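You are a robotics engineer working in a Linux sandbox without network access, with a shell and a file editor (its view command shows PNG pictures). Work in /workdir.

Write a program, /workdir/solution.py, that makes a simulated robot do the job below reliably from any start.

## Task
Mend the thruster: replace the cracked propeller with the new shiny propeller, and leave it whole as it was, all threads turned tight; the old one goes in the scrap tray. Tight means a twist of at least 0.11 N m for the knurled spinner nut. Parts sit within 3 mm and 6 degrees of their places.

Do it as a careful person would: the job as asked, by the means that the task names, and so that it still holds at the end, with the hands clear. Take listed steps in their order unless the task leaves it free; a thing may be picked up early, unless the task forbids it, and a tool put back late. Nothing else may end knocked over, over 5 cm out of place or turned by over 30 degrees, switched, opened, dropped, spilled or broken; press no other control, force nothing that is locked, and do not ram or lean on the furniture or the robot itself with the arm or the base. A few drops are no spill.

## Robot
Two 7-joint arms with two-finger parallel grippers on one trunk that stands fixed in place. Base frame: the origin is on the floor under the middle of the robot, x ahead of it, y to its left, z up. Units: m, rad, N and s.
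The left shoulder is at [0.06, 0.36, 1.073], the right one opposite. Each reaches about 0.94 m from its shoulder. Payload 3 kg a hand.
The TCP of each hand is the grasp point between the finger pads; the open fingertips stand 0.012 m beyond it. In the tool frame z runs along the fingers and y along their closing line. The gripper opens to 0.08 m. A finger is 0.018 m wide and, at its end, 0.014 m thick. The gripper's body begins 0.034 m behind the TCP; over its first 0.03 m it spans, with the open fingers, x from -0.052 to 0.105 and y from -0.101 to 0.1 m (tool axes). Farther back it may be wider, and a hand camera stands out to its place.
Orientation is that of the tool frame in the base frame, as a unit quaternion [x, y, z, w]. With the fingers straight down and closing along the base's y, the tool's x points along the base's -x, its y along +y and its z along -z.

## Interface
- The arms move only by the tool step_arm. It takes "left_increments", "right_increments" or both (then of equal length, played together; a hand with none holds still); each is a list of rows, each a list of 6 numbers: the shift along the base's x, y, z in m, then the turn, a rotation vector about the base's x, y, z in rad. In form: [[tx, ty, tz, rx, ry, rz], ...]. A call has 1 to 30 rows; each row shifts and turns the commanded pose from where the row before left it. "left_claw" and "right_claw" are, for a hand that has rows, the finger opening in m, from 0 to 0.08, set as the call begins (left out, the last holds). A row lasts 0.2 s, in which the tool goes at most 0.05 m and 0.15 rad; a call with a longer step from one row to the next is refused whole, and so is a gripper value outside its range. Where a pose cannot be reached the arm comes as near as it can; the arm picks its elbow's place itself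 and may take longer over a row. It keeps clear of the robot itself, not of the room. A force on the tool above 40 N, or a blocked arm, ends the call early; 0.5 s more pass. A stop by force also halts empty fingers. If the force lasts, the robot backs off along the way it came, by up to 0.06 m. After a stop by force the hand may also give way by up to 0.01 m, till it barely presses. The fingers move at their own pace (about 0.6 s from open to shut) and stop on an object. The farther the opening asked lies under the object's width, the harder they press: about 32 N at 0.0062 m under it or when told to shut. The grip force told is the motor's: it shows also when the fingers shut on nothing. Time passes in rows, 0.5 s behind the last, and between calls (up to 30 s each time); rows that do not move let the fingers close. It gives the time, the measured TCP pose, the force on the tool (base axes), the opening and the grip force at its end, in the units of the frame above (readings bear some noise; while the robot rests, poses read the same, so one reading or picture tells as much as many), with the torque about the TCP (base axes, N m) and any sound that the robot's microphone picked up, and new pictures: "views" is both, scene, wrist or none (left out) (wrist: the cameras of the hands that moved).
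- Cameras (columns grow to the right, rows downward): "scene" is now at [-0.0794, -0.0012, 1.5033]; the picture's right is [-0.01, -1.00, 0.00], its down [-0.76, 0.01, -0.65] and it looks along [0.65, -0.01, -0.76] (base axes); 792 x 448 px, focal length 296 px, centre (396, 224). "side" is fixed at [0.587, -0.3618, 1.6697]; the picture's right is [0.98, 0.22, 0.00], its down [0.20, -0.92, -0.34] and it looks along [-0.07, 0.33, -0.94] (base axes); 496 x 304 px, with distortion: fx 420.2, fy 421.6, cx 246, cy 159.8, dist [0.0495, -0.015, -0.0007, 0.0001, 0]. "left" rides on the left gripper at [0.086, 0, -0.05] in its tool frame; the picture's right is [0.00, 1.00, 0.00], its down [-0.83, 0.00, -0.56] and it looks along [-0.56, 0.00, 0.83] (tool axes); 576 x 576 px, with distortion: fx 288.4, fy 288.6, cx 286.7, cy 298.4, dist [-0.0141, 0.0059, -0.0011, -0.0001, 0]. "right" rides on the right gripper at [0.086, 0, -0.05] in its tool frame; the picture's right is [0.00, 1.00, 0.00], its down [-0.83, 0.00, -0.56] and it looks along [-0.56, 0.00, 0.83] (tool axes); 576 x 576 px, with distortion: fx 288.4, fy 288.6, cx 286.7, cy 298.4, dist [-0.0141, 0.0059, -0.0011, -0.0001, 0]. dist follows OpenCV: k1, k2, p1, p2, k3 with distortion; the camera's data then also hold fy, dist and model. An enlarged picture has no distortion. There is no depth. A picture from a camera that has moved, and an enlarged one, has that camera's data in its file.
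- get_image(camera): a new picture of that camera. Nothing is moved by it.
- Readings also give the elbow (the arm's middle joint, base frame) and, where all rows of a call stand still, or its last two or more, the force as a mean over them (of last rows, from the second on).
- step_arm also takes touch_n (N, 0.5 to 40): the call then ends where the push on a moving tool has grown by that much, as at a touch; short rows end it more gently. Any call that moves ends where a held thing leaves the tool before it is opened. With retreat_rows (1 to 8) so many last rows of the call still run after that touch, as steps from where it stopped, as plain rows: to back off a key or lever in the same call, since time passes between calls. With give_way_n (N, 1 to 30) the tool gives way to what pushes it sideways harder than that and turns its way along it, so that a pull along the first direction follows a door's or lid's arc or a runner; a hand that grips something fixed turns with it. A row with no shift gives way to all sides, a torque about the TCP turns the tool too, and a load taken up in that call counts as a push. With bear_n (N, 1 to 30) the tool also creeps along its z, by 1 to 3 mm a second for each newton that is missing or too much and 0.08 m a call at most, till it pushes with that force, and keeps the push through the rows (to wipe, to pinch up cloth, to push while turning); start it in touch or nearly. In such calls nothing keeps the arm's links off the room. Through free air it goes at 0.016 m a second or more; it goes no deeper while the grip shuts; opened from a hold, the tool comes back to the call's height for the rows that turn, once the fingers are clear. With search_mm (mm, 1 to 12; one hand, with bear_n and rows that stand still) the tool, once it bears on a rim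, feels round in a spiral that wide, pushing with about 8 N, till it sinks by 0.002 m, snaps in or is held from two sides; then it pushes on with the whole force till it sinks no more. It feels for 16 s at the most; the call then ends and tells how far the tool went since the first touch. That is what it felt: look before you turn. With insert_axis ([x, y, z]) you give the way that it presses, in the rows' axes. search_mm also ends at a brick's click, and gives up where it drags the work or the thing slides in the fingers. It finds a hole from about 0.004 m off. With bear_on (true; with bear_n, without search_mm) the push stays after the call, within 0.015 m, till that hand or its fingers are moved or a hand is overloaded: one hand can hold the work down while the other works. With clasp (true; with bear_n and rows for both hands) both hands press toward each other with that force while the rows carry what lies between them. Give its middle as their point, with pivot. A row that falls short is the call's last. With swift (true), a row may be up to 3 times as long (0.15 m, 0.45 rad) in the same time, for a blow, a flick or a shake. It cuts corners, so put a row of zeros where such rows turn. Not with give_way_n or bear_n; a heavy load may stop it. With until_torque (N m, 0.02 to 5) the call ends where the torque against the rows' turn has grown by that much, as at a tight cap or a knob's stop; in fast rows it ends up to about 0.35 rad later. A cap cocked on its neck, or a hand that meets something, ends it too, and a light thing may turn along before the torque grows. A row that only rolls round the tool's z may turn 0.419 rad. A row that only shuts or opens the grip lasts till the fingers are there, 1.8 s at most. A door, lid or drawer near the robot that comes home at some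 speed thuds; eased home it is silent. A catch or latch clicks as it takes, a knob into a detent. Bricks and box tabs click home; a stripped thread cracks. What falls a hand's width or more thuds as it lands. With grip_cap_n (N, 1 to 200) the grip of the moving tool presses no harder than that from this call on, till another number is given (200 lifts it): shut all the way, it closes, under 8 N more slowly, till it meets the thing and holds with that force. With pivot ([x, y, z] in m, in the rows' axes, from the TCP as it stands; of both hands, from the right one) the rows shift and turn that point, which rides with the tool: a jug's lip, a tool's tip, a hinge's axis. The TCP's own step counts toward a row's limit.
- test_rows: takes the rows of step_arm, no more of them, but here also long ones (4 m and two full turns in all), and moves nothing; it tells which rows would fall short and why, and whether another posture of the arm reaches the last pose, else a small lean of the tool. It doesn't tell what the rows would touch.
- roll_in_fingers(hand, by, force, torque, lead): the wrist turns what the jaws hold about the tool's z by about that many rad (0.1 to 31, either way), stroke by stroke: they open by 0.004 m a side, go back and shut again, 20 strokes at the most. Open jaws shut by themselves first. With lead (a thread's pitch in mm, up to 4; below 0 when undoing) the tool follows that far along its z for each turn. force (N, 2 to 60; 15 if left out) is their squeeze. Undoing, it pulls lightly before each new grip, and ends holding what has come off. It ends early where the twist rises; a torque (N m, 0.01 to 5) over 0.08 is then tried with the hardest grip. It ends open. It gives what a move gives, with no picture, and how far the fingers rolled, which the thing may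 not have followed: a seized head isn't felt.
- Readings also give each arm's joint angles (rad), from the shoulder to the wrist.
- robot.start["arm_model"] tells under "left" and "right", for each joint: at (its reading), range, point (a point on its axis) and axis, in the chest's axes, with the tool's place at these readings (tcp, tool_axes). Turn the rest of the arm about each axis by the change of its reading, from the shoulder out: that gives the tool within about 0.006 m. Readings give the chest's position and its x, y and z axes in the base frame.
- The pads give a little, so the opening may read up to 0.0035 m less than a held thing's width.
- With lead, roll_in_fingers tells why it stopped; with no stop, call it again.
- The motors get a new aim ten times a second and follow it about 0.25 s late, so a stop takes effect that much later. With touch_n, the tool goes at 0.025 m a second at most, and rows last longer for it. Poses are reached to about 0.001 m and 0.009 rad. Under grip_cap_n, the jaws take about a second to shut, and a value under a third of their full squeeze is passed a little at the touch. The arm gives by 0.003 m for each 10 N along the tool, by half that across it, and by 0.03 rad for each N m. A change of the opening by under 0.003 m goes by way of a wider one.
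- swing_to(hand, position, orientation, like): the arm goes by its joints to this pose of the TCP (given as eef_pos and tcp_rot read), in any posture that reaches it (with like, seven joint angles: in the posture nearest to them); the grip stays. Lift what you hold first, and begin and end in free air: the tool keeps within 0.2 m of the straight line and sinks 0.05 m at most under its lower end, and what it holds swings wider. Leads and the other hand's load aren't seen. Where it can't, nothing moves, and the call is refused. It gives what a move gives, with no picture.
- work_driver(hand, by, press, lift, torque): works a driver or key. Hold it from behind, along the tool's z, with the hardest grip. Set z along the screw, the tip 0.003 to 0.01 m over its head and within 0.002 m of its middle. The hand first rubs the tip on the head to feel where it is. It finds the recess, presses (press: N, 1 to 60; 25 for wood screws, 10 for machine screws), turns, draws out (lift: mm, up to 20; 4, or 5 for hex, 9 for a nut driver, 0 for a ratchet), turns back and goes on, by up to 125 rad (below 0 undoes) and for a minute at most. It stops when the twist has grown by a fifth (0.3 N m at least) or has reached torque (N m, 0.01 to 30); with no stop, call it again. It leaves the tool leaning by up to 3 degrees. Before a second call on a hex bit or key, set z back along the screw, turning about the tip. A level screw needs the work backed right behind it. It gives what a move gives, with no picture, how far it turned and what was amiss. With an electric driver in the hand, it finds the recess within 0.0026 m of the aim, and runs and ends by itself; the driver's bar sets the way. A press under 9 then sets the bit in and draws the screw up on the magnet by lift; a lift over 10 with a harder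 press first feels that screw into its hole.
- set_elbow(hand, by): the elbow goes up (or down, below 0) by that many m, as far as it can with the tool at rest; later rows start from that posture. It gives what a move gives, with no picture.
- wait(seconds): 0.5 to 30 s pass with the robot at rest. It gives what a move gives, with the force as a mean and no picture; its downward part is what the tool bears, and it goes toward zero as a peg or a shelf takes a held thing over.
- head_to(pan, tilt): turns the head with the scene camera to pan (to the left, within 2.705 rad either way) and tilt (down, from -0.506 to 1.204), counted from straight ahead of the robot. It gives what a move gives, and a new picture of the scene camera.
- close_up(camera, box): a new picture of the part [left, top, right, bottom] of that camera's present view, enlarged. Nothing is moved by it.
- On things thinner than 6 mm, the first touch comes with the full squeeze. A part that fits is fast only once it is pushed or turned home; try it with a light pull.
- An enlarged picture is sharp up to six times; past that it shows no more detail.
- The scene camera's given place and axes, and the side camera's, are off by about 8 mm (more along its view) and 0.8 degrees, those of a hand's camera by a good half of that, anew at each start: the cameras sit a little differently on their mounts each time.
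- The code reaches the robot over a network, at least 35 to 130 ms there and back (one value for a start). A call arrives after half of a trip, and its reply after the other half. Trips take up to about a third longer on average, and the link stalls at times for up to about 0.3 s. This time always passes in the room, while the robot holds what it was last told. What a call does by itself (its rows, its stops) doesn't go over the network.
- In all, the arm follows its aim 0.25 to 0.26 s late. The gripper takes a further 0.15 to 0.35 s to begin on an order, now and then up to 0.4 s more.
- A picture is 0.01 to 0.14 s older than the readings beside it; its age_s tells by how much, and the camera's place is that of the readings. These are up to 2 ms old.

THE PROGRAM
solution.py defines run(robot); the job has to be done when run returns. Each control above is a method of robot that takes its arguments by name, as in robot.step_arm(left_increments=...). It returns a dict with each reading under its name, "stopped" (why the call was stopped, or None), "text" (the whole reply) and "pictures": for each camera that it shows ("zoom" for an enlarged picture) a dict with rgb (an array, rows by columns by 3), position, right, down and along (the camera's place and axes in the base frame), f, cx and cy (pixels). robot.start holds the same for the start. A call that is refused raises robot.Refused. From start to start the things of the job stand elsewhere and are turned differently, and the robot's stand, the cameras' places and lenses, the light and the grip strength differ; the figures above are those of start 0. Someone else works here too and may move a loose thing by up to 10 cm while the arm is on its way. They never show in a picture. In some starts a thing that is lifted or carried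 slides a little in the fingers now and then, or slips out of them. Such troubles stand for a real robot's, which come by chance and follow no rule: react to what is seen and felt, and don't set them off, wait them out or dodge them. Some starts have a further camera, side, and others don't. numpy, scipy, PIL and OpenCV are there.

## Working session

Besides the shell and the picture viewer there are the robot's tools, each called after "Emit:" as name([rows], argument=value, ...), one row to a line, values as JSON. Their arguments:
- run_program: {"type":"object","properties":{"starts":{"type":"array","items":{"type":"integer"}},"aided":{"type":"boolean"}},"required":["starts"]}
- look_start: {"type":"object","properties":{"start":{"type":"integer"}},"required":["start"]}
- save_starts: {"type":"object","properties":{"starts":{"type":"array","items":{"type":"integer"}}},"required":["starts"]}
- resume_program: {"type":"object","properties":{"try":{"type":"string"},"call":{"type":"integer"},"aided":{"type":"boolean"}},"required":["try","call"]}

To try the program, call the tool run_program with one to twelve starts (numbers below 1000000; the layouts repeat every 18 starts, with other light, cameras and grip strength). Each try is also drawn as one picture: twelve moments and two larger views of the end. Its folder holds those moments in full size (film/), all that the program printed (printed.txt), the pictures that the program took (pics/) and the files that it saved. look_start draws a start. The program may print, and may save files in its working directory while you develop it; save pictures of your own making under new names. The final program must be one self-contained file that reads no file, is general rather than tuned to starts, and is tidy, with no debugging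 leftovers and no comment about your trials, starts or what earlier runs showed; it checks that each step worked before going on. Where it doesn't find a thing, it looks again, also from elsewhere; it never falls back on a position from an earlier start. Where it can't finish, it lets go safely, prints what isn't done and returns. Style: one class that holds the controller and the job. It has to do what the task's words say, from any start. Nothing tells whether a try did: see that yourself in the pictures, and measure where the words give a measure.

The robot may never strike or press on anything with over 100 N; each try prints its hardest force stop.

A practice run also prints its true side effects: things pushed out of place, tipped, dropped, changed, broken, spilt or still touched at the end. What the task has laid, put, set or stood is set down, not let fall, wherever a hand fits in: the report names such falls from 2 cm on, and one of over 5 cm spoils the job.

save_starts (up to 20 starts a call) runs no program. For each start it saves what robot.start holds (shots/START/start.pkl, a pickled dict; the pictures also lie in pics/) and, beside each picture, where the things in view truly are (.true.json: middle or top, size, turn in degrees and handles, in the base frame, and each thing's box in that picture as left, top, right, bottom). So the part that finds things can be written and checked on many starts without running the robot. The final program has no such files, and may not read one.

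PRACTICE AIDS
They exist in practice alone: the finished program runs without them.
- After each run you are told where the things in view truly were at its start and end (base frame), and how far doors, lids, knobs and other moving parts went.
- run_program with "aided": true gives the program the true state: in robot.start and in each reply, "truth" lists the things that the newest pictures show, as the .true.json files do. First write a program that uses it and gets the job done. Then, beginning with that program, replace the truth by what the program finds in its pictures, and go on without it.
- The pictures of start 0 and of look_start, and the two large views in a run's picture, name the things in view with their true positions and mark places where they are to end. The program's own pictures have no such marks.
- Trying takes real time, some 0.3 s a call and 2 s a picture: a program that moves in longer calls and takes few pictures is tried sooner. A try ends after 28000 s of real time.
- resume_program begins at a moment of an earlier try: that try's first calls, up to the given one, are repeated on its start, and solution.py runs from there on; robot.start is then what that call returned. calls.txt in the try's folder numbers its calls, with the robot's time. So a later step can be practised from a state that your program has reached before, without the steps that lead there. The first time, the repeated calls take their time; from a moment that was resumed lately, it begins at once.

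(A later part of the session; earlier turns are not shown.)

```bash
cd /workdir/runs; sed 's/  */ /g' 012_start6/log.txt | grep -v -e '^go' -e '^back' | cut -c1-210 | awk 'NR<12 || NR>30'
```

```text
spots [ 1.40000000e-01 -4.84435265e-19 0.00000000e+00] [-0.04 -0.11 0. ] [ 0.03367698 -0.11830048 0. ]
claw t39.8 [0.6101, 0.0176, 0.8775] yaw 35 F [-0.03, -0.15, 0.04] Mz 0.02 w 0.0 j7 0.052 guard at [0.636, 0.0, 0.823] ih [-11. -29. 54.] yaw -80 tilt 0 ['stops so far: 1, the hardest at 40 N']
lift t41.2 [0.6097, 0.0164, 0.9235] yaw 35 F [0.1, 0.4, -1.2] Mz -0.01 w 0.0 j7 0.079 guard at [0.636, 0.0, 0.823] ih [-19. -23. 101.] yaw -80 tilt 0 ['stops so far: 1, the hardest at 40 N']
LOST t43.8 [0.6097, 0.0167, 0.9242] yaw 35 F [-0.03, 0.19, 0.01] Mz 0.02 w 0.0 j7 0.079 guard at [0.636, 0.0, 0.823] ih [-19. -23. 102.] yaw -80 tilt 0 ['stops so far: 1, the hardest at 40 N']
claw t55.3 [0.6362, -0.0004, 0.8597] yaw 45 F [0.34, -0.32, 0.05] Mz 0.04 w 0.0247 j7 -0.094 guard at [0.636, 0.0, 0.823] ih [-3. 3. 36.] yaw -90 tilt 0 ['stops so far: 1, the hardest at 40 N']
lift t56.9 [0.636, -0.0002, 0.9261] yaw 45 F [0.0, 0.6, -0.9] Mz -0.02 w 0.0247 j7 -0.11 guard at [0.636, 0.0, 0.889] ih [-3. 2. 37.] yaw -90 tilt 0 ['heard: pop', 'stops so far: 1, the hardest at 40 N']
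carry t58.2 [0.7353, -0.0997, 0.9251] yaw 45 F [0.1, -0.1, 0.5] Mz 0.03 w 0.0247 j7 -0.319 guard at [0.735, -0.099, 0.888] ih [-3. 3. 37.] yaw -90 tilt 0 ['stops so far: 1, the hardest at 40 N']
lower t59.9 [0.7351, -0.0982, 0.835] yaw 45 F [-0.5, -0.5, 0.0] Mz 0.01 w 0.0247 j7 -0.297 guard at [0.735, -0.098, 0.798] ih [-3. 2. 37.] yaw -90 tilt 0 ['stops so far: 1, the hardest at 40 N']
touch t64.1 [0.7357, -0.0988, 0.8197] yaw 45 F [-0.1, -0.1, 0.7] Mz -0.02 w 0.0247 j7 -0.295 guard at [0.736, -0.098, 0.783] ih [-4. 3. 36.] yaw -90 tilt 0 ['stops so far: 1, the hardest at 40 N', 'stopped in r
claw t65.3 [0.7357, -0.0988, 0.8197] yaw 45 F [-0.07, 0.07, 0.05] Mz -0.01 w 0.0451 j7 -0.295 guard at [0.736, -0.098, 0.782] ih [-4. 3. 37.] yaw -90 tilt 0 ['stops so far: 1, the hardest at 40 N']
up t66.5 [0.7357, -0.0989, 0.8597] yaw 45 F [0.1, 0.4, 0.0] Mz -0.01 w 0.0451 j7 -0.304 guard at [0.736, -0.098, 0.782] ih [-7. 5. 77.] yaw -90 tilt 0 ['stops so far: 1, the hardest at 40 N']
claw t152.1 [0.6372, 0.0007, 0.8324] yaw -71 F [1.43, 0.41, 0.06] Mz -0.06 w 0.0222 j7 1.642 nut at [0.636, 0.0, 0.83] ih [-0. -1. 2.] yaw -83 tilt 0 ['stops so far: 1, the hardest at 40 N']
undo t156.1 [0.637, -0.0005, 0.8337] yaw 212 F [2.7, -1.5, 2.6] Mz 0.0 w 0.0218 j7 -2.765 nut at [0.636, 0.0, 0.831] ih [-1. -1. 3.] yaw -79 tilt 0 ['stops so far: 1, the hardest at 40 N']
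pull t157.3 [0.6369, -0.0005, 0.8337] yaw 212 F [0.7, -0.2, -0.7] Mz -0.03 w 0.0219 j7 -2.761 nut at [0.636, 0.0, 0.831] ih [-1. -1. 3.] yaw -79 tilt 0 ['stops so far: 1, the hardest at 40 N', 'stopped in row 3
claw t159.3 [0.6361, -0.0001, 0.8335] yaw 212 F [1.07, 0.19, -0.18] Mz -0.01 w 0.0358 j7 -2.766 nut at [0.636, 0.0, 0.831] ih [-0. 0. 2.] yaw -79 tilt 0 ['stops so far: 1, the hardest at 40 N']
claw t164.7 [0.6373, -0.0001, 0.8337] yaw -71 F [1.5, 0.5, -0.02] Mz 0.05 w 0.0222 j7 1.646 nut at [0.636, 0.0, 0.831] ih [ 0. -1. 3.] yaw -156 tilt 0 ['stops so far: 1, the hardest at 40 N']
undo t168.7 [0.6363, -0.0004, 0.8348] yaw 212 F [0.8, -0.8, 3.4] Mz 0.0 w 0.022 j7 -2.766 nut at [0.636, 0.0, 0.831] ih [-0. -0. 4.] yaw -157 tilt 1 ['stops so far: 1, the hardest at 40 N']
pull t169.9 [0.636, -0.0003, 0.8394] yaw 212 F [-0.1, 0.3, 0.0] Mz 0.01 w 0.022 j7 -2.765 nut at [0.636, 0.0, 0.836] ih [-0. -0. 3.] yaw -158 tilt 2 ['stops so far: 1, the hardest at 40 N']
lift t171.0 [0.6364, -0.0001, 0.8653] yaw 212 F [0.7, 0.3, -0.3] Mz 0.04 w 0.0219 j7 -2.779 nut at [0.636, 0.001, 0.862] ih [-0. -1. 3.] yaw -158 tilt 2 ['stops so far: 1, the hardest at 40 N']
carry t178.8 [0.5301, -0.0497, 0.8653] yaw -45 F [-0.2, -0.2, 0.2] Mz -0.02 w 0.0219 j7 1.297 nut at [0.53, -0.05, 0.862] ih [-0. -0. 3.] yaw -158 tilt 2 ['stops so far: 1, the hardest at 40 N']
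lower t180.4 [0.5316, -0.0483, 0.7673] yaw -45 F [0.0, 0.1, 0.0] Mz 0.03 w 0.0219 j7 1.285 nut at [0.531, -0.048, 0.764] ih [ 0. -0. 3.] yaw -158 tilt 2 ['stops so far: 1, the hardest at 40 N']
touch t184.6 [0.5298, -0.0494, 0.7575] yaw -45 F [0.7, 0.2, 3.0] Mz 0.08 w 0.0219 j7 1.29 nut at [0.529, -0.05, 0.754] ih [-0. -1. 4.] yaw -158 tilt 1 ['stops so far: 1, the hardest at 40 N', 'stopped in row 5 
claw t185.8 [0.5297, -0.05, 0.7579] yaw -45 F [0.18, 1.07, 1.82] Mz 0.06 w 0.045 j7 1.285 nut at [0.529, -0.05, 0.751] ih [-0. -0. 7.] yaw -158 tilt 0 ['stops so far: 1, the hardest at 40 N']
up t186.8 [0.5284, -0.0507, 0.7977] yaw -45 F [-0.7, 0.2, 0.2] Mz 0.01 w 0.045 j7 1.292 nut at [0.529, -0.05, 0.751] ih [-4. 4. 46.] yaw -158 tilt 0 ['stops so far: 1, the hardest at 40 N']
claw t197.9 [0.6376, -0.0003, 0.8154] yaw -45 F [0.0, 0.01, 0.55] Mz 0.0 w 0.0168 j7 1.295 cracked at [0.641, -0.004, 0.801] ih [-6. 1. 14.] yaw 1 tilt 2 ['stops so far: 1, the hardest at 40 N']
lift t199.7 [0.6371, -0.0018, 0.8649] yaw -45 F [-0.6, -0.5, -1.0] Mz 0.0 w 0.0168 j7 1.297 cracked at [0.64, -0.006, 0.851] ih [-6. -0. 13.] yaw 1 tilt 2 ['stops so far: 1, the hardest at 40 N']
carry t202.7 [0.4858, 0.0488, 0.8643] yaw 45 F [0.2, 0.4, -0.5] Mz 0.0 w 0.0168 j7 0.192 cracked at [0.49, 0.052, 0.85] ih [-6. 0. 14.] yaw 0 tilt 3 ['stops so far: 1, the hardest at 40 N']
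lift t203.6 [0.4856, 0.0477, 0.8589] yaw 45 F [-0.3, 0.2, -0.6] Mz -0.02 w 0.0168 j7 0.187 cracked at [0.49, 0.051, 0.845] ih [-6. 0. 13.] yaw 1 tilt 3 ['stops so far: 1, the hardest at 40 N']
carry t204.4 [0.4857, 0.0475, 0.8598] yaw 45 F [-0.43, -0.27, -0.7] Mz 0.0 w 0.0168 j7 0.187 cracked at [0.49, 0.051, 0.846] ih [-7. 0. 13.] yaw 1 tilt 3 ['stops so far: 1, the hardest at 40 N']
lower t205.8 [0.4855, 0.0481, 0.785] yaw 45 F [0.4, -0.9, -0.7] Mz 0.0 w 0.0168 j7 0.236 cracked at [0.489, 0.051, 0.771] ih [-6. 0. 14.] yaw 1 tilt 3 ['stops so far: 1, the hardest at 40 N']
touch t208.3 [0.4851, 0.0492, 0.7717] yaw 45 F [0.5, -0.3, 0.1] Mz 0.0 w 0.0168 j7 0.244 cracked at [0.489, 0.052, 0.757] ih [-6. 0. 14.] yaw 0 tilt 3 ['stops so far: 1, the hardest at 40 N', 'stopped in row 5 
claw t209.7 [0.485, 0.0492, 0.7717] yaw 45 F [0.0, -0.22, 0.11] Mz 0.01 w 0.0445 j7 0.244 cracked at [0.489, 0.052, 0.757] ih [-6. 0. 14.] yaw 0 tilt 0 ['stops so far: 1, the hardest at 40 N']
up t210.7 [0.4845, 0.0472, 0.8106] yaw 45 F [-0.4, 0.1, 0.3] Mz -0.03 w 0.0445 j7 0.22 cracked at [0.489, 0.052, 0.757] ih [-11. 4. 53.] yaw 0 tilt 0 ['stops so far: 1, the hardest at 40 N']
claw t222.5 [0.5768, -0.1083, 0.7684] yaw -45 F [0.51, 0.05, 1.26] Mz -0.02 w 0.0176 j7 1.171 shiny at [0.582, -0.111, 0.753] ih [-7. 3. 15.] yaw 20 tilt 1 ['stops so far: 1, the hardest at 40 N']
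lift t224.4 [0.576, -0.1088, 0.8695] yaw -45 F [-0.8, 0.4, -1.2] Mz -0.02 w 0.0177 j7 1.183 shiny at [0.581, -0.112, 0.854] ih [-7. 2. 15.] yaw 20 tilt 2 ['stops so far: 1, the hardest at 40 N']
carry t225.9 [0.6373, 0.0, 0.87] yaw -45 F [0.8, -0.3, -0.5] Mz -0.01 w 0.0176 j7 1.307 shiny at [0.642, -0.003, 0.854] ih [-7. 2. 15.] yaw 20 tilt 2 ['stops so far: 1, the hardest at 40 N']
lower t226.7 [0.6363, -0.0008, 0.86] yaw -45 F [0.4, 0.4, -0.4] Mz -0.02 w 0.0177 j7 1.307 shiny at [0.641, -0.004, 0.845] ih [-7. 2. 14.] yaw 20 tilt 2 ['stops so far: 1, the hardest at 40 N']
insert t231.9 [0.6367, 0.0006, 0.8167] yaw -45 F [1.0, 0.9, 0.3] Mz 0.02 w 0.0176 j7 1.306 shiny at [0.642, -0.002, 0.801] ih [-7. 3. 15.] yaw 20 tilt 2 ['stops so far: 1, the hardest at 40 N', 'stopped in row 
claw t233.3 [0.6354, 0.0002, 0.8166] yaw -45 F [0.93, 0.33, -0.12] Mz -0.02 w 0.0404 j7 1.306 shiny at [0.641, -0.002, 0.801] ih [-7. 3. 15.] yaw 20 tilt 0 ['stops so far: 1, the hardest at 40 N']
claw t246.0 [0.5294, -0.05, 0.7583] yaw -45 F [0.42, -0.38, 1.91] Mz 0.02 w 0.0211 j7 1.295 nut at [0.529, -0.051, 0.751] ih [-1. -1. 7.] yaw -160 tilt 1 ['stops so far: 1, the hardest at 40 N']
lift t247.9 [0.5285, -0.0497, 0.8652] yaw -45 F [0.2, -0.1, -0.5] Mz -0.01 w 0.0208 j7 1.309 nut at [0.529, -0.051, 0.857] ih [-2. -0. 8.] yaw -161 tilt 3 ['stops so far: 1, the hardest at 40 N']
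carry t249.1 [0.6374, -0.0004, 0.8661] yaw -45 F [-0.8, 0.6, -1.3] Mz -0.02 w 0.0208 j7 1.304 nut at [0.637, -0.001, 0.858] ih [-1. -0. 8.] yaw -161 tilt 3 ['stops so far: 1, the hardest at 40 N']
lower t249.9 [0.6371, -0.0001, 0.8509] yaw -45 F [-0.2, -0.1, 0.1] Mz -0.03 w 0.0208 j7 1.302 nut at [0.637, -0.001, 0.843] ih [-1. -0. 8.] yaw -161 tilt 3 ['stops so far: 1, the hardest at 40 N']
start t256.2 [0.6371, -0.0002, 0.8408] yaw 216 F [1.2, 0.3, -0.4] Mz 0.04 w 0.0208 j7 -2.803 nut at [0.636, 0.0, 0.831] ih [-2. -0. 10.] yaw -164 tilt 0 ['stops so far: 1, the hardest at 40 N', 'stopped in row 
screw t260.2 [0.6369, 0.0008, 0.8405] yaw -68 F [1.2, 3.0, -0.9] Mz -0.03 w 0.0208 j7 1.618 nut at [0.636, 0.0, 0.831] ih [-1. -1. 9.] yaw -164 tilt 0 ['stops so far: 1, the hardest at 40 N']
claw t261.2 [0.6366, -0.0002, 0.8405] yaw -68 F [0.02, 1.15, -0.66] Mz -0.01 w 0.0353 j7 1.618 nut at [0.636, 0.0, 0.831] ih [-0. 0. 10.] yaw -165 tilt 0 ['stops so far: 1, the hardest at 40 N']
claw t267.2 [0.6367, -0.0006, 0.8405] yaw 216 F [0.38, -0.37, -0.08] Mz 0.01 w 0.0209 j7 -2.819 nut at [0.636, 0.0, 0.831] ih [-1. -0. 9.] yaw -89 tilt 0 ['stops so far: 1, the hardest at 40 N']
screw t271.2 [0.6372, 0.0003, 0.84] yaw -68 F [0.1, 3.1, -0.4] Mz -0.04 w 0.0209 j7 1.62 nut at [0.636, 0.0, 0.83] ih [-1. -1. 10.] yaw -88 tilt 0 ['stops so far: 1, the hardest at 40 N']
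claw t272.4 [0.6369, -0.0008, 0.84] yaw -68 F [0.27, 1.05, -0.57] Mz 0.06 w 0.036 j7 1.616 nut at [0.636, 0.0, 0.83] ih [ 0. 0. 10.] yaw -88 tilt 0 ['stops so far: 1, the hardest at 40 N']
claw t277.9 [0.6362, -0.0009, 0.8401] yaw 216 F [0.72, -1.2, -0.06] Mz 0.02 w 0.0207 j7 -2.82 nut at [0.636, 0.0, 0.83] ih [-0. -0. 10.] yaw -12 tilt 0 ['stops so far: 1, the hardest at 40 N']
screw t282.0 [0.6373, 0.0001, 0.8397] yaw -68 F [3.3, -0.7, -0.7] Mz 0.04 w 0.0205 j7 1.621 nut at [0.636, 0.0, 0.829] ih [-0. -1. 11.] yaw -13 tilt 0 ['stops so far: 1, the hardest at 40 N']
claw t283.2 [0.6362, -0.0002, 0.8396] yaw -68 F [1.51, 0.55, -0.42] Mz 0.0 w 0.0364 j7 1.614 nut at [0.636, 0.0, 0.829] ih [-1. 1. 11.] yaw -13 tilt 0 ['stops so far: 1, the hardest at 40 N']
claw t290.2 [0.6362, -0.0008, 0.838] yaw 216 F [0.24, -0.74, -0.01] Mz 0.02 w 0.0208 j7 -2.82 nut at [0.636, 0.0, 0.829] ih [-0. -0. 9.] yaw 63 tilt 0 ['stops so far: 1, the hardest at 40 N']
screw t294.2 [0.6373, 0.0001, 0.8376] yaw -68 F [2.2, -0.4, -0.4] Mz 0.03 w 0.0209 j7 1.623 nut at [0.636, 0.0, 0.828] ih [-0. -1. 10.] yaw 64 tilt 0 ['stops so far: 1, the hardest at 40 N']
claw t295.4 [0.6363, 0.0004, 0.8375] yaw -68 F [0.92, -0.17, -0.26] Mz 0.0 w 0.0357 j7 1.613 nut at [0.636, 0.0, 0.828] ih [-1. 0. 9.] yaw 65 tilt 0 ['stops so far: 1, the hardest at 40 N']
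claw t300.6 [0.6368, -0.0002, 0.8372] yaw 216 F [1.0, -1.28, 0.06] Mz -0.01 w 0.0209 j7 -2.82 nut at [0.636, 0.0, 0.828] ih [-1. -0. 9.] yaw 140 tilt 0 ['stops so far: 1, the hardest at 40 N']
screw t305.6 [0.6371, 0.0003, 0.8368] yaw -68 F [-0.9, 0.2, 0.1] Mz -0.03 w 0.0207 j7 1.6 nut at [0.636, 0.0, 0.827] ih [-1. -1. 10.] yaw 139 tilt 0 ['stops so far: 1, the hardest at 40 N']
claw t307.5 [0.6371, 0.0002, 0.8365] yaw -68 F [-0.08, 0.22, -0.57] Mz 0.01 w 0.0357 j7 1.6 nut at [0.636, 0.0, 0.827] ih [-0. -1. 10.] yaw 139 tilt 0 ['stops so far: 1, the hardest at 40 N']
claw t312.7 [0.6368, -0.0004, 0.8364] yaw 216 F [0.59, -0.84, 0.02] Mz -0.01 w 0.021 j7 -2.815 nut at [0.636, 0.0, 0.827] ih [-1. -0. 9.] yaw -145 tilt 0 ['stops so far: 1, the hardest at 40 N']
screw t316.7 [0.637, 0.0003, 0.836] yaw -68 F [1.1, 3.1, 0.3] Mz 0.0 w 0.021 j7 1.609 nut at [0.636, 0.0, 0.827] ih [-1. -1. 9.] yaw -143 tilt 0 ['stops so far: 1, the hardest at 40 N']
claw t317.9 [0.6367, -0.0006, 0.836] yaw -68 F [0.16, 1.3, -0.55] Mz -0.01 w 0.036 j7 1.607 nut at [0.636, 0.0, 0.827] ih [0. 0. 9.] yaw -143 tilt 0 ['stops so far: 1, the hardest at 40 N']
claw t323.1 [0.6366, -0.0005, 0.8357] yaw 216 F [1.04, -1.34, 0.09] Mz -0.02 w 0.0212 j7 -2.824 nut at [0.636, 0.0, 0.827] ih [-1. -0. 9.] yaw -67 tilt 0 ['stops so far: 1, the hardest at 40 N']
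screw t327.3 [0.637, 0.0005, 0.8354] yaw -68 F [3.4, 0.0, -0.4] Mz 0.03 w 0.0208 j7 1.609 nut at [0.636, 0.0, 0.826] ih [-1. -1. 9.] yaw -69 tilt 0 ['stops so far: 1, the hardest at 40 N']
claw t328.6 [0.6363, 0.0006, 0.8364] yaw -68 F [0.84, 0.07, -1.17] Mz -0.01 w 0.0358 j7 1.6 nut at [0.636, 0.0, 0.826] ih [-1. 0. 10.] yaw -68 tilt 0 ['stops so far: 1, the hardest at 40 N']
claw t335.4 [0.6368, -0.0005, 0.8361] yaw 216 F [1.4, -0.65, 0.29] Mz 0.0 w 0.0205 j7 -2.826 nut at [0.636, 0.0, 0.826] ih [-1. -0. 10.] yaw 8 tilt 0 ['stops so far: 1, the hardest at 40 N']
screw t338.4 [0.6362, 0.0007, 0.8366] yaw 43 F [0.4, -0.3, 1.1] Mz 0.03 w 0.0205 j7 -0.04 nut at [0.636, 0.0, 0.825] ih [-0. 0. 12.] yaw 15 tilt 0 ['stops so far: 1, the hardest at 40 N', 'stopped in row 12 (ri
claw t339.6 [0.6361, 0.0008, 0.8365] yaw 43 F [-0.01, 0.01, 0.28] Mz -0.03 w 0.0405 j7 -0.031 nut at [0.636, 0.0, 0.825] ih [-0. 0. 12.] yaw 15 tilt 0 ['stops so far: 1, the hardest at 40 N']
claw t352.2 [0.7358, -0.0978, 0.8194] yaw 45 F [-0.1, -0.13, 0.41] Mz 0.02 w 0.0243 j7 -0.321 guard at [0.735, -0.098, 0.783] ih [ 1. 1. 36.] yaw -90 tilt 0 ['stops so far: 1, the hardest at 40 N']
lift t354.1 [0.7361, -0.0986, 0.925] yaw 45 F [-0.4, 1.0, -0.4] Mz 0.0 w 0.0243 j7 -0.337 guard at [0.736, -0.099, 0.882] ih [ 0. 0. 43.] yaw -90 tilt 0 ['stops so far: 1, the hardest at 40 N']
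carry t355.5 [0.637, -0.0019, 0.9241] yaw 45 F [0.9, -0.9, -0.8] Mz 0.02 w 0.0243 j7 -0.133 guard at [0.637, -0.002, 0.881] ih [ 0. 0. 43.] yaw -90 tilt 0 ['stops so far: 1, the hardest at 40 N']
lower t356.7 [0.6363, -0.0004, 0.8786] yaw 45 F [0.7, -0.8, -0.2] Mz 0.01 w 0.0243 j7 -0.12 guard at [0.636, 0.0, 0.836] ih [-0. 1. 43.] yaw -90 tilt 0 ['stops so far: 1, the hardest at 40 N']
snap t361.2 [0.6366, 0.0004, 0.8654] yaw 45 F [0.3, 0.5, 0.4] Mz 0.01 w 0.0243 j7 -0.117 guard at [0.636, 0.0, 0.823] ih [ 1. 0. 42.] yaw -90 tilt 0 ['heard: snap', 'stops so far: 1, the hardest at 40 N', 'stop
claw t362.2 [0.6366, 0.0004, 0.8653] yaw 45 F [-0.09, 0.07, -0.21] Mz -0.02 w 0.0503 j7 -0.117 guard at [0.636, 0.0, 0.823] ih [ 1. 0. 42.] yaw -90 tilt 0 ['stops so far: 1, the hardest at 40 N']
```

```bash
cd /workdir; cat tmp/collect.py; ls runs; ls runs/012_start9
```

```text
import numpy as np, cv2, pickle, traceback
from scipy.spatial.transform import Rotation as Rot
Z=np.array([0,0,1.]); DOWN=np.array([[-1.,0,0],[0,1,0],[0,0,-1]]); D=np.radians
def Rz(a): return Rot.from_rotvec([0,0,a]).as_matrix()
def Ry(a): return Rot.from_rotvec([0,a,0]).as_matrix()
def tool(yaw,lean=0): return Rz(yaw)@Ry(-lean)@DOWN
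MOUNT=np.array([[0,1,0],[-.8278,0,-.5611],[-.5611,0,.8278]])
class Lost(Exception): pass
class J:
    def __init__(s,robot):
        s.r=robot; s.T={}; s.take(robot.start); s.f=open('log.txt','w'); s.shots=[]; s.held=None
    def take(s,o):
        s.o=o
        for t in o.get('truth',[]):
            if 'centre' in t: s.T[[k for k in('shiny','cracked','nut','guard','tray','leaflet') if k in t['name']][0]]=t
        return o
    def use(s,h):
        s.h=h; s.p=s.pos(); s.R=s.rot(); s.yaw=np.arctan2(-s.R[1,0],-s.R[0,0]); s.lean=0
    def pos(s): return np.array(s.o[s.h+'_eef_pos'])
    def rot(s): return Rot.from_quat(s.o[s.h+'_tcp_rot']).as_matrix()
    def log(s,tag):
        o=s.o; h=s.h; t=o['text'].split('\n'); i=[k for k,l in enumerate(t) if l.startswith('head pan')]
        ex=[l[:70] for l in t[i[0]+1:]] if i else []
        ih=''
        if s.held:
            t=s.T[s.held]; ih='%s at %s ih %s yaw %.0f tilt %s'%(s.held,t['centre'],np.round(s.rot().T@(t['centre']-s.pos())*1000),(t['yaw']-np.degrees(s.yaw)+180)%360-180,t['tilt'])
        print('%-7s t%.1f'%(tag,o['time']),o[h+'_eef_pos'],'yaw %.0f'%np.degrees(s.yaw),'F',o.get(h+'_mean force',o[h+'_contact_force']),'Mz',o[h+'_moment'][2],'w',o[h+'_gripper_width'],'j7',o[h+'_joint angles'][6],ih,ex,file=s.f,flush=True)
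    def step(s,rows,claw=None,**kw):
        a={s.h+'_increments':[list(map(float,r)) for r in rows]}
        if claw is not None: a[s.h+'_claw']=claw
        return s.take(s.r.step_arm(**a,**kw))
    def go(s,p=None,yaw=None,lean=None,step=0.04,turn=None,tag='go',**kw):
        p=s.p if p is None else np.array(p,float); yaw=s.yaw if yaw is None else yaw; lean=s.lean if lean is None else lean
        d=p-s.p
        if turn is None: turn=0.14
        n=max(1,int(np.ceil(max(np.linalg.norm(d)/step,(abs(yaw-s.yaw)+abs(lean-s.lean))/turn))))
        Rs=[s.R]+[tool(s.yaw+(yaw-s.yaw)*k/n,s.lean+(lean-s.lean)*k/n) for k in range(1,n+1)]
        rows=[np.r_[d/n,Rot.from_matrix(b@a.T).as_rotvec()] for a,b in zip(Rs,Rs[1:])]
        for k in range(0,n,30):
            s.step(rows[k:k+30],**kw)
            if s.o['stopped']: break
        if s.o['stopped']:
            L=d@d
            if 'changed by as much' in s.o['stopped'] and L>1e-8 and yaw==s.yaw: s.p=s.p+d*np.clip((s.pos()-s.p)@d/L,0,1)
            else:
                s.p=s.pos(); s.R=s.rot(); y=np.arctan2(-s.R[0,1],s.R[1,1]); m=(s.yaw+yaw)/2; s.yaw=m+(y-m+np.pi)%(2*np.pi)-np.pi
        else: s.p=p; s.R=Rs[-1]; s.yaw=yaw; s.lean=lean
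        s.log(tag); return s.o['stopped']
    def settle(s):
        for i in range(3):
            e=s.p-s.pos()
            if np.linalg.norm(e[:2])<0.0004: break
            s.step([np.r_[e*0.7,0,0,0]])
    def claw(s,w): s.step([np.zeros(6)],claw=w); s.log('claw')
    def width(s): return s.o[s.h+'_gripper_width']
    def shot(s,tag,P=None,r=None):
        if P is None: box=[0,0,576,576]
        else:
            R=s.rot(); q=MOUNT@(R.T@(np.array(P)-s.pos())-[0.086,0,-0.05]); half=int(np.clip(288*r/q[2],48,288))
            u,v=np.clip(288+288*q[:2]/q[2]+[0,8],half,576-half).astype(int); box=[int(u-half),int(v-half),int(u+half),int(v+half)]
        last=s.o
        o=s.r.close_up(camera=s.h,box=box); pic=dict(o['pictures']['zoom']); s.take(o); s.o=last
        pic['png']=cv2.imencode('.png',pic.pop('rgb'))[1].tobytes()
        s.shots.append(dict(tag=tag,pic=pic,T=dict(s.T),p=s.pos(),R=s.rot(),w=s.width(),box=box))
    def at(s,n):
        t=s.T[n]; c=np.array(t['centre'])
        if n in('shiny','cracked'): c=c-Rz(D(t['yaw']))@[0.006,0,0]
        return c*[1,1,0],t['foot_top_z'][0]
    def check(s):
        if s.width()<0.01:
            s.take(s.r.wait(seconds=2)); s.log('LOST'); s.shot('lost'); raise Lost
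    def pick(s,n,dz,yaw,r):
        for k in range(4):
            P,z=s.at(n)
            s.go(np.r_[s.p[:2],max(s.p[2],0.89)]); s.go(P+Z*max(0.89,z+dz+0.05),yaw,claw=0.05); s.go(P+Z*(z+dz+0.04)); s.take(s.r.wait(seconds=1))
            s.shot('hover_'+n,P+Z*(z+dz/2),r)
            if np.linalg.norm(s.at(n)[0]-P)>0.003: print('MOVED',n,np.round(s.at(n)[0]-P,3),file=s.f); continue
            s.go(P+Z*(z+dz+0.015)); s.go(P+Z*(z+dz),step=0.005,touch_n=5); s.settle()
            if np.linalg.norm(s.at(n)[0]-P)<0.003: break
            print('MOVED late',n,file=s.f)
        s.shot('open_'+n,P+Z*(z+dz/2),r); s.held=n; s.claw(0.0); s.shot('grip_'+n,P+Z*(z+dz/2),r)
    def carry(s,n,dest,zc,zlow,yaw,r,dz):
        s.go(np.r_[s.p[:2],zc],step=0.02,tag='lift'); s.check()
        s.go(dest+Z*zc,yaw,tag='carry'); s.check()
        s.go(dest+Z*zlow,step=0.02,tag='lower'); s.check(); s.settle()
        s.shot('held_'+n,s.pos()-Z*dz/2,r)
    def setdown(s):
        s.go(s.p-Z*0.03,step=0.005,touch_n=3,tag='touch'); s.claw(0.045); s.go(s.p+Z*0.04,tag='up'); s.held=None
    def retry(s,n,job,first=None):
        for k in range(3):
            try:
                if first and k==0: first()
                else:
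                    if s.T[n]['tilt']>8: raise RuntimeError('tipped '+n+str(s.T[n]))
                    s.pick(n,*s.grips[n])
                return job()
            except Lost: s.held=None
    def j7(s): return s.o[s.h+'_joint angles'][6]
    def ends(s):
        a,b=[s.yaw+(1 if s.h=='left' else -1)*(j-s.j7()) for j in(-3.25,1.7)]
        return min(a,b),max(a,b)
    def run(s):
        C,_=s.at('guard'); C=np.array([{0.636:0.6364,0.566:0.5657,0.672:0.6718,0.601:0.601,0.707:0.7071}.get(round(C[0],3),C[0]),{0.071:0.0707,0.035:0.0354}.get(abs(round(C[1],3)),abs(C[1]))*np.sign(C[1]),0]); ty=D(s.T['guard']['yaw'])
        h='left' if C[1]>0.2 else 'right'; sg=1 if h=='left' else -1
        s.use('left' if h=='right' else 'right'); s.go([0.33,-0.3*sg,1.25]); s.use(h)
        f=Rz(ty)@[0,1,0]; side=Rz(ty)@[1,0,0]; y0=ty+np.pi/2
        s.go(np.r_[s.p[:2],1.12]); s.go(C+[-0.03,0,1.12],0); s.shot('top'); s.go(C+[0.0,0,1.12]+side*0.12,y0,-D(20)); s.shot('top')
        s.go(C+Z*1.05,y0,0)
        G=C+Z*0.82
        for dy,lean,z in ((0,0,0.90),(0,25,0.90),(-90,0,0.90),(-90,-25,0.92),(90 if h=='right' else -180,0,0.90),(170 if h=='right' else -260,0,0.92)):
            s.go(C+Z*z,y0+D(dy),D(lean)); s.shot('cal',G,0.062)
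        s.go(C+Z*0.92,y0,0)
        P0,_=s.at('shiny')
        cands=[C+side*a+f*b for a in np.arange(0.1,0.3,0.01) for b in(-0.09,-0.06,-0.03,0)]
        GP=min([c for c in cands if np.linalg.norm(c-P0)>0.135 and np.linalg.norm(c-C)>0.135],key=lambda c:np.linalg.norm(c-C))
        cands+=[C+side*a+f*b for a in np.arange(-0.06,0.1,0.01) for b in(-0.11,)]
        NP=min([c for c in cands if np.linalg.norm(c-P0)>0.07 and np.linalg.norm(c-C)>0.11 and np.linalg.norm(c-GP)>0.13],key=lambda c:np.linalg.norm(c-C))
        print('spots',Rz(-ty)@(GP-C),Rz(-ty)@(NP-C),Rz(-ty)@(P0-C),file=s.f)
        yw=y0-np.pi/2
        s.grips={'guard':(0.080,y0,0.062),'nut':(0.0135,yw,0.025),'cracked':(0.0275,yw,0.04),'shiny':(0.0275,yw,0.04)}
        s.retry('guard',lambda:(s.carry('guard',GP,0.925,0.835,y0,0.062,0.08),s.setdown()))
        def undo():
            s.go(np.r_[s.p[:2],0.89]); s.go(C+Z*0.89,yw); s.go(C+Z*0.86); s.shot('onshaft',C+Z*0.81,0.04); s.go(C+Z*0.8275,claw=0.036,step=0.01); s.settle(); s.held='nut'
            lo,hi=s.ends()
            for k in range(14):
                s.go(yaw=lo,turn=0.4,tag='back'); s.settle(); s.claw(0.0)
                s.go(s.p+Z*(hi-lo)/2/np.pi*0.001,hi,turn=0.3,tag='undo')
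                z=s.p.copy()
                if k>=5:
                    if not s.go(z+Z*0.005,step=0.0025,touch_n=4,tag='pull'): break
                    s.go(z)
                s.claw(0.036)
            s.shot('grip_nut',s.pos(),0.025)
        s.retry('nut',lambda:(s.carry('nut',NP,0.865,0.768,yw,0.025,0.0),s.setdown()),undo)
        TP=np.array(s.T['tray']['centre'])*[1,1,0]
        def scrap():
            s.go(np.r_[s.p[:2],0.865],step=0.01,tag='lift'); s.check(); s.go(TP+Z*0.865,y0,tag='carry'); s.check(); s.shot('tray')
            s.carry('cracked',np.array(s.T['tray']['centre'])*[1,1,0],0.86,0.785,y0,0.04,0.02); s.setdown()
        s.retry('cracked',scrap)
        def fit():
            s.carry('shiny',C,0.87,0.86,yw,0.04,0.02)
            s.go(C+Z*0.805,step=0.005,touch_n=6,tag='insert'); s.shot('in_shiny',C+Z*0.81,0.04); s.claw(0.04); s.go(C+Z*0.86); s.held=None; s.shot('on_shiny',C+Z*0.81,0.04)
        s.retry('shiny',fit)
        def screw():
            s.carry('nut',C,0.865,0.85,yw,0.025,0.0)
            lo,hi=s.ends(); s.go(yaw=hi,turn=0.4); s.check(); s.settle()
            s.go(C+Z*0.825,step=0.003,touch_n=4,tag='start')
            for k in range(12):
                st=s.go(s.p-Z*(hi-lo)/2/np.pi*0.001,lo,turn=0.3,tag='screw',until_torque=0.15)
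                if st: break
                s.claw(0.036); s.go(yaw=hi,turn=0.4,tag='back'); s.settle(); s.claw(0.0)
            s.claw(0.04); s.go(C+Z*0.86); s.go(yaw=yw,turn=0.4); s.shot('on_nut',C+Z*0.81,0.04); s.held=None
        s.retry('nut',screw)
        def cover():
            s.carry('guard',C,0.925,0.88,y0,0.062,0.08)
            s.go(C+Z*0.85,step=0.004,touch_n=9,tag='snap'); s.claw(0.05); s.go(C+Z*0.90); s.shot('on_guard',G,0.062)
        s.retry('guard',cover)
def run(robot):
    j=J(robot)
    try: j.run()
    except Exception: print(traceback.format_exc()[-400:])
    pickle.dump(j.shots,open('shots.pkl','wb'))
002_start0
003_start0
004_start0
005_start0
006_start0
007_start0
008_start0
009_start0
010_start0
011_start1
011_start10
011_start11
011_start12
011_start2
011_start3
011_start4
011_start5
011_start6
011_start7
011_start8
011_start9
012_start6
012_start9
calls.txt
film
film.png
log.txt
pics
printed.txt
shots.pkl
solution.py
```

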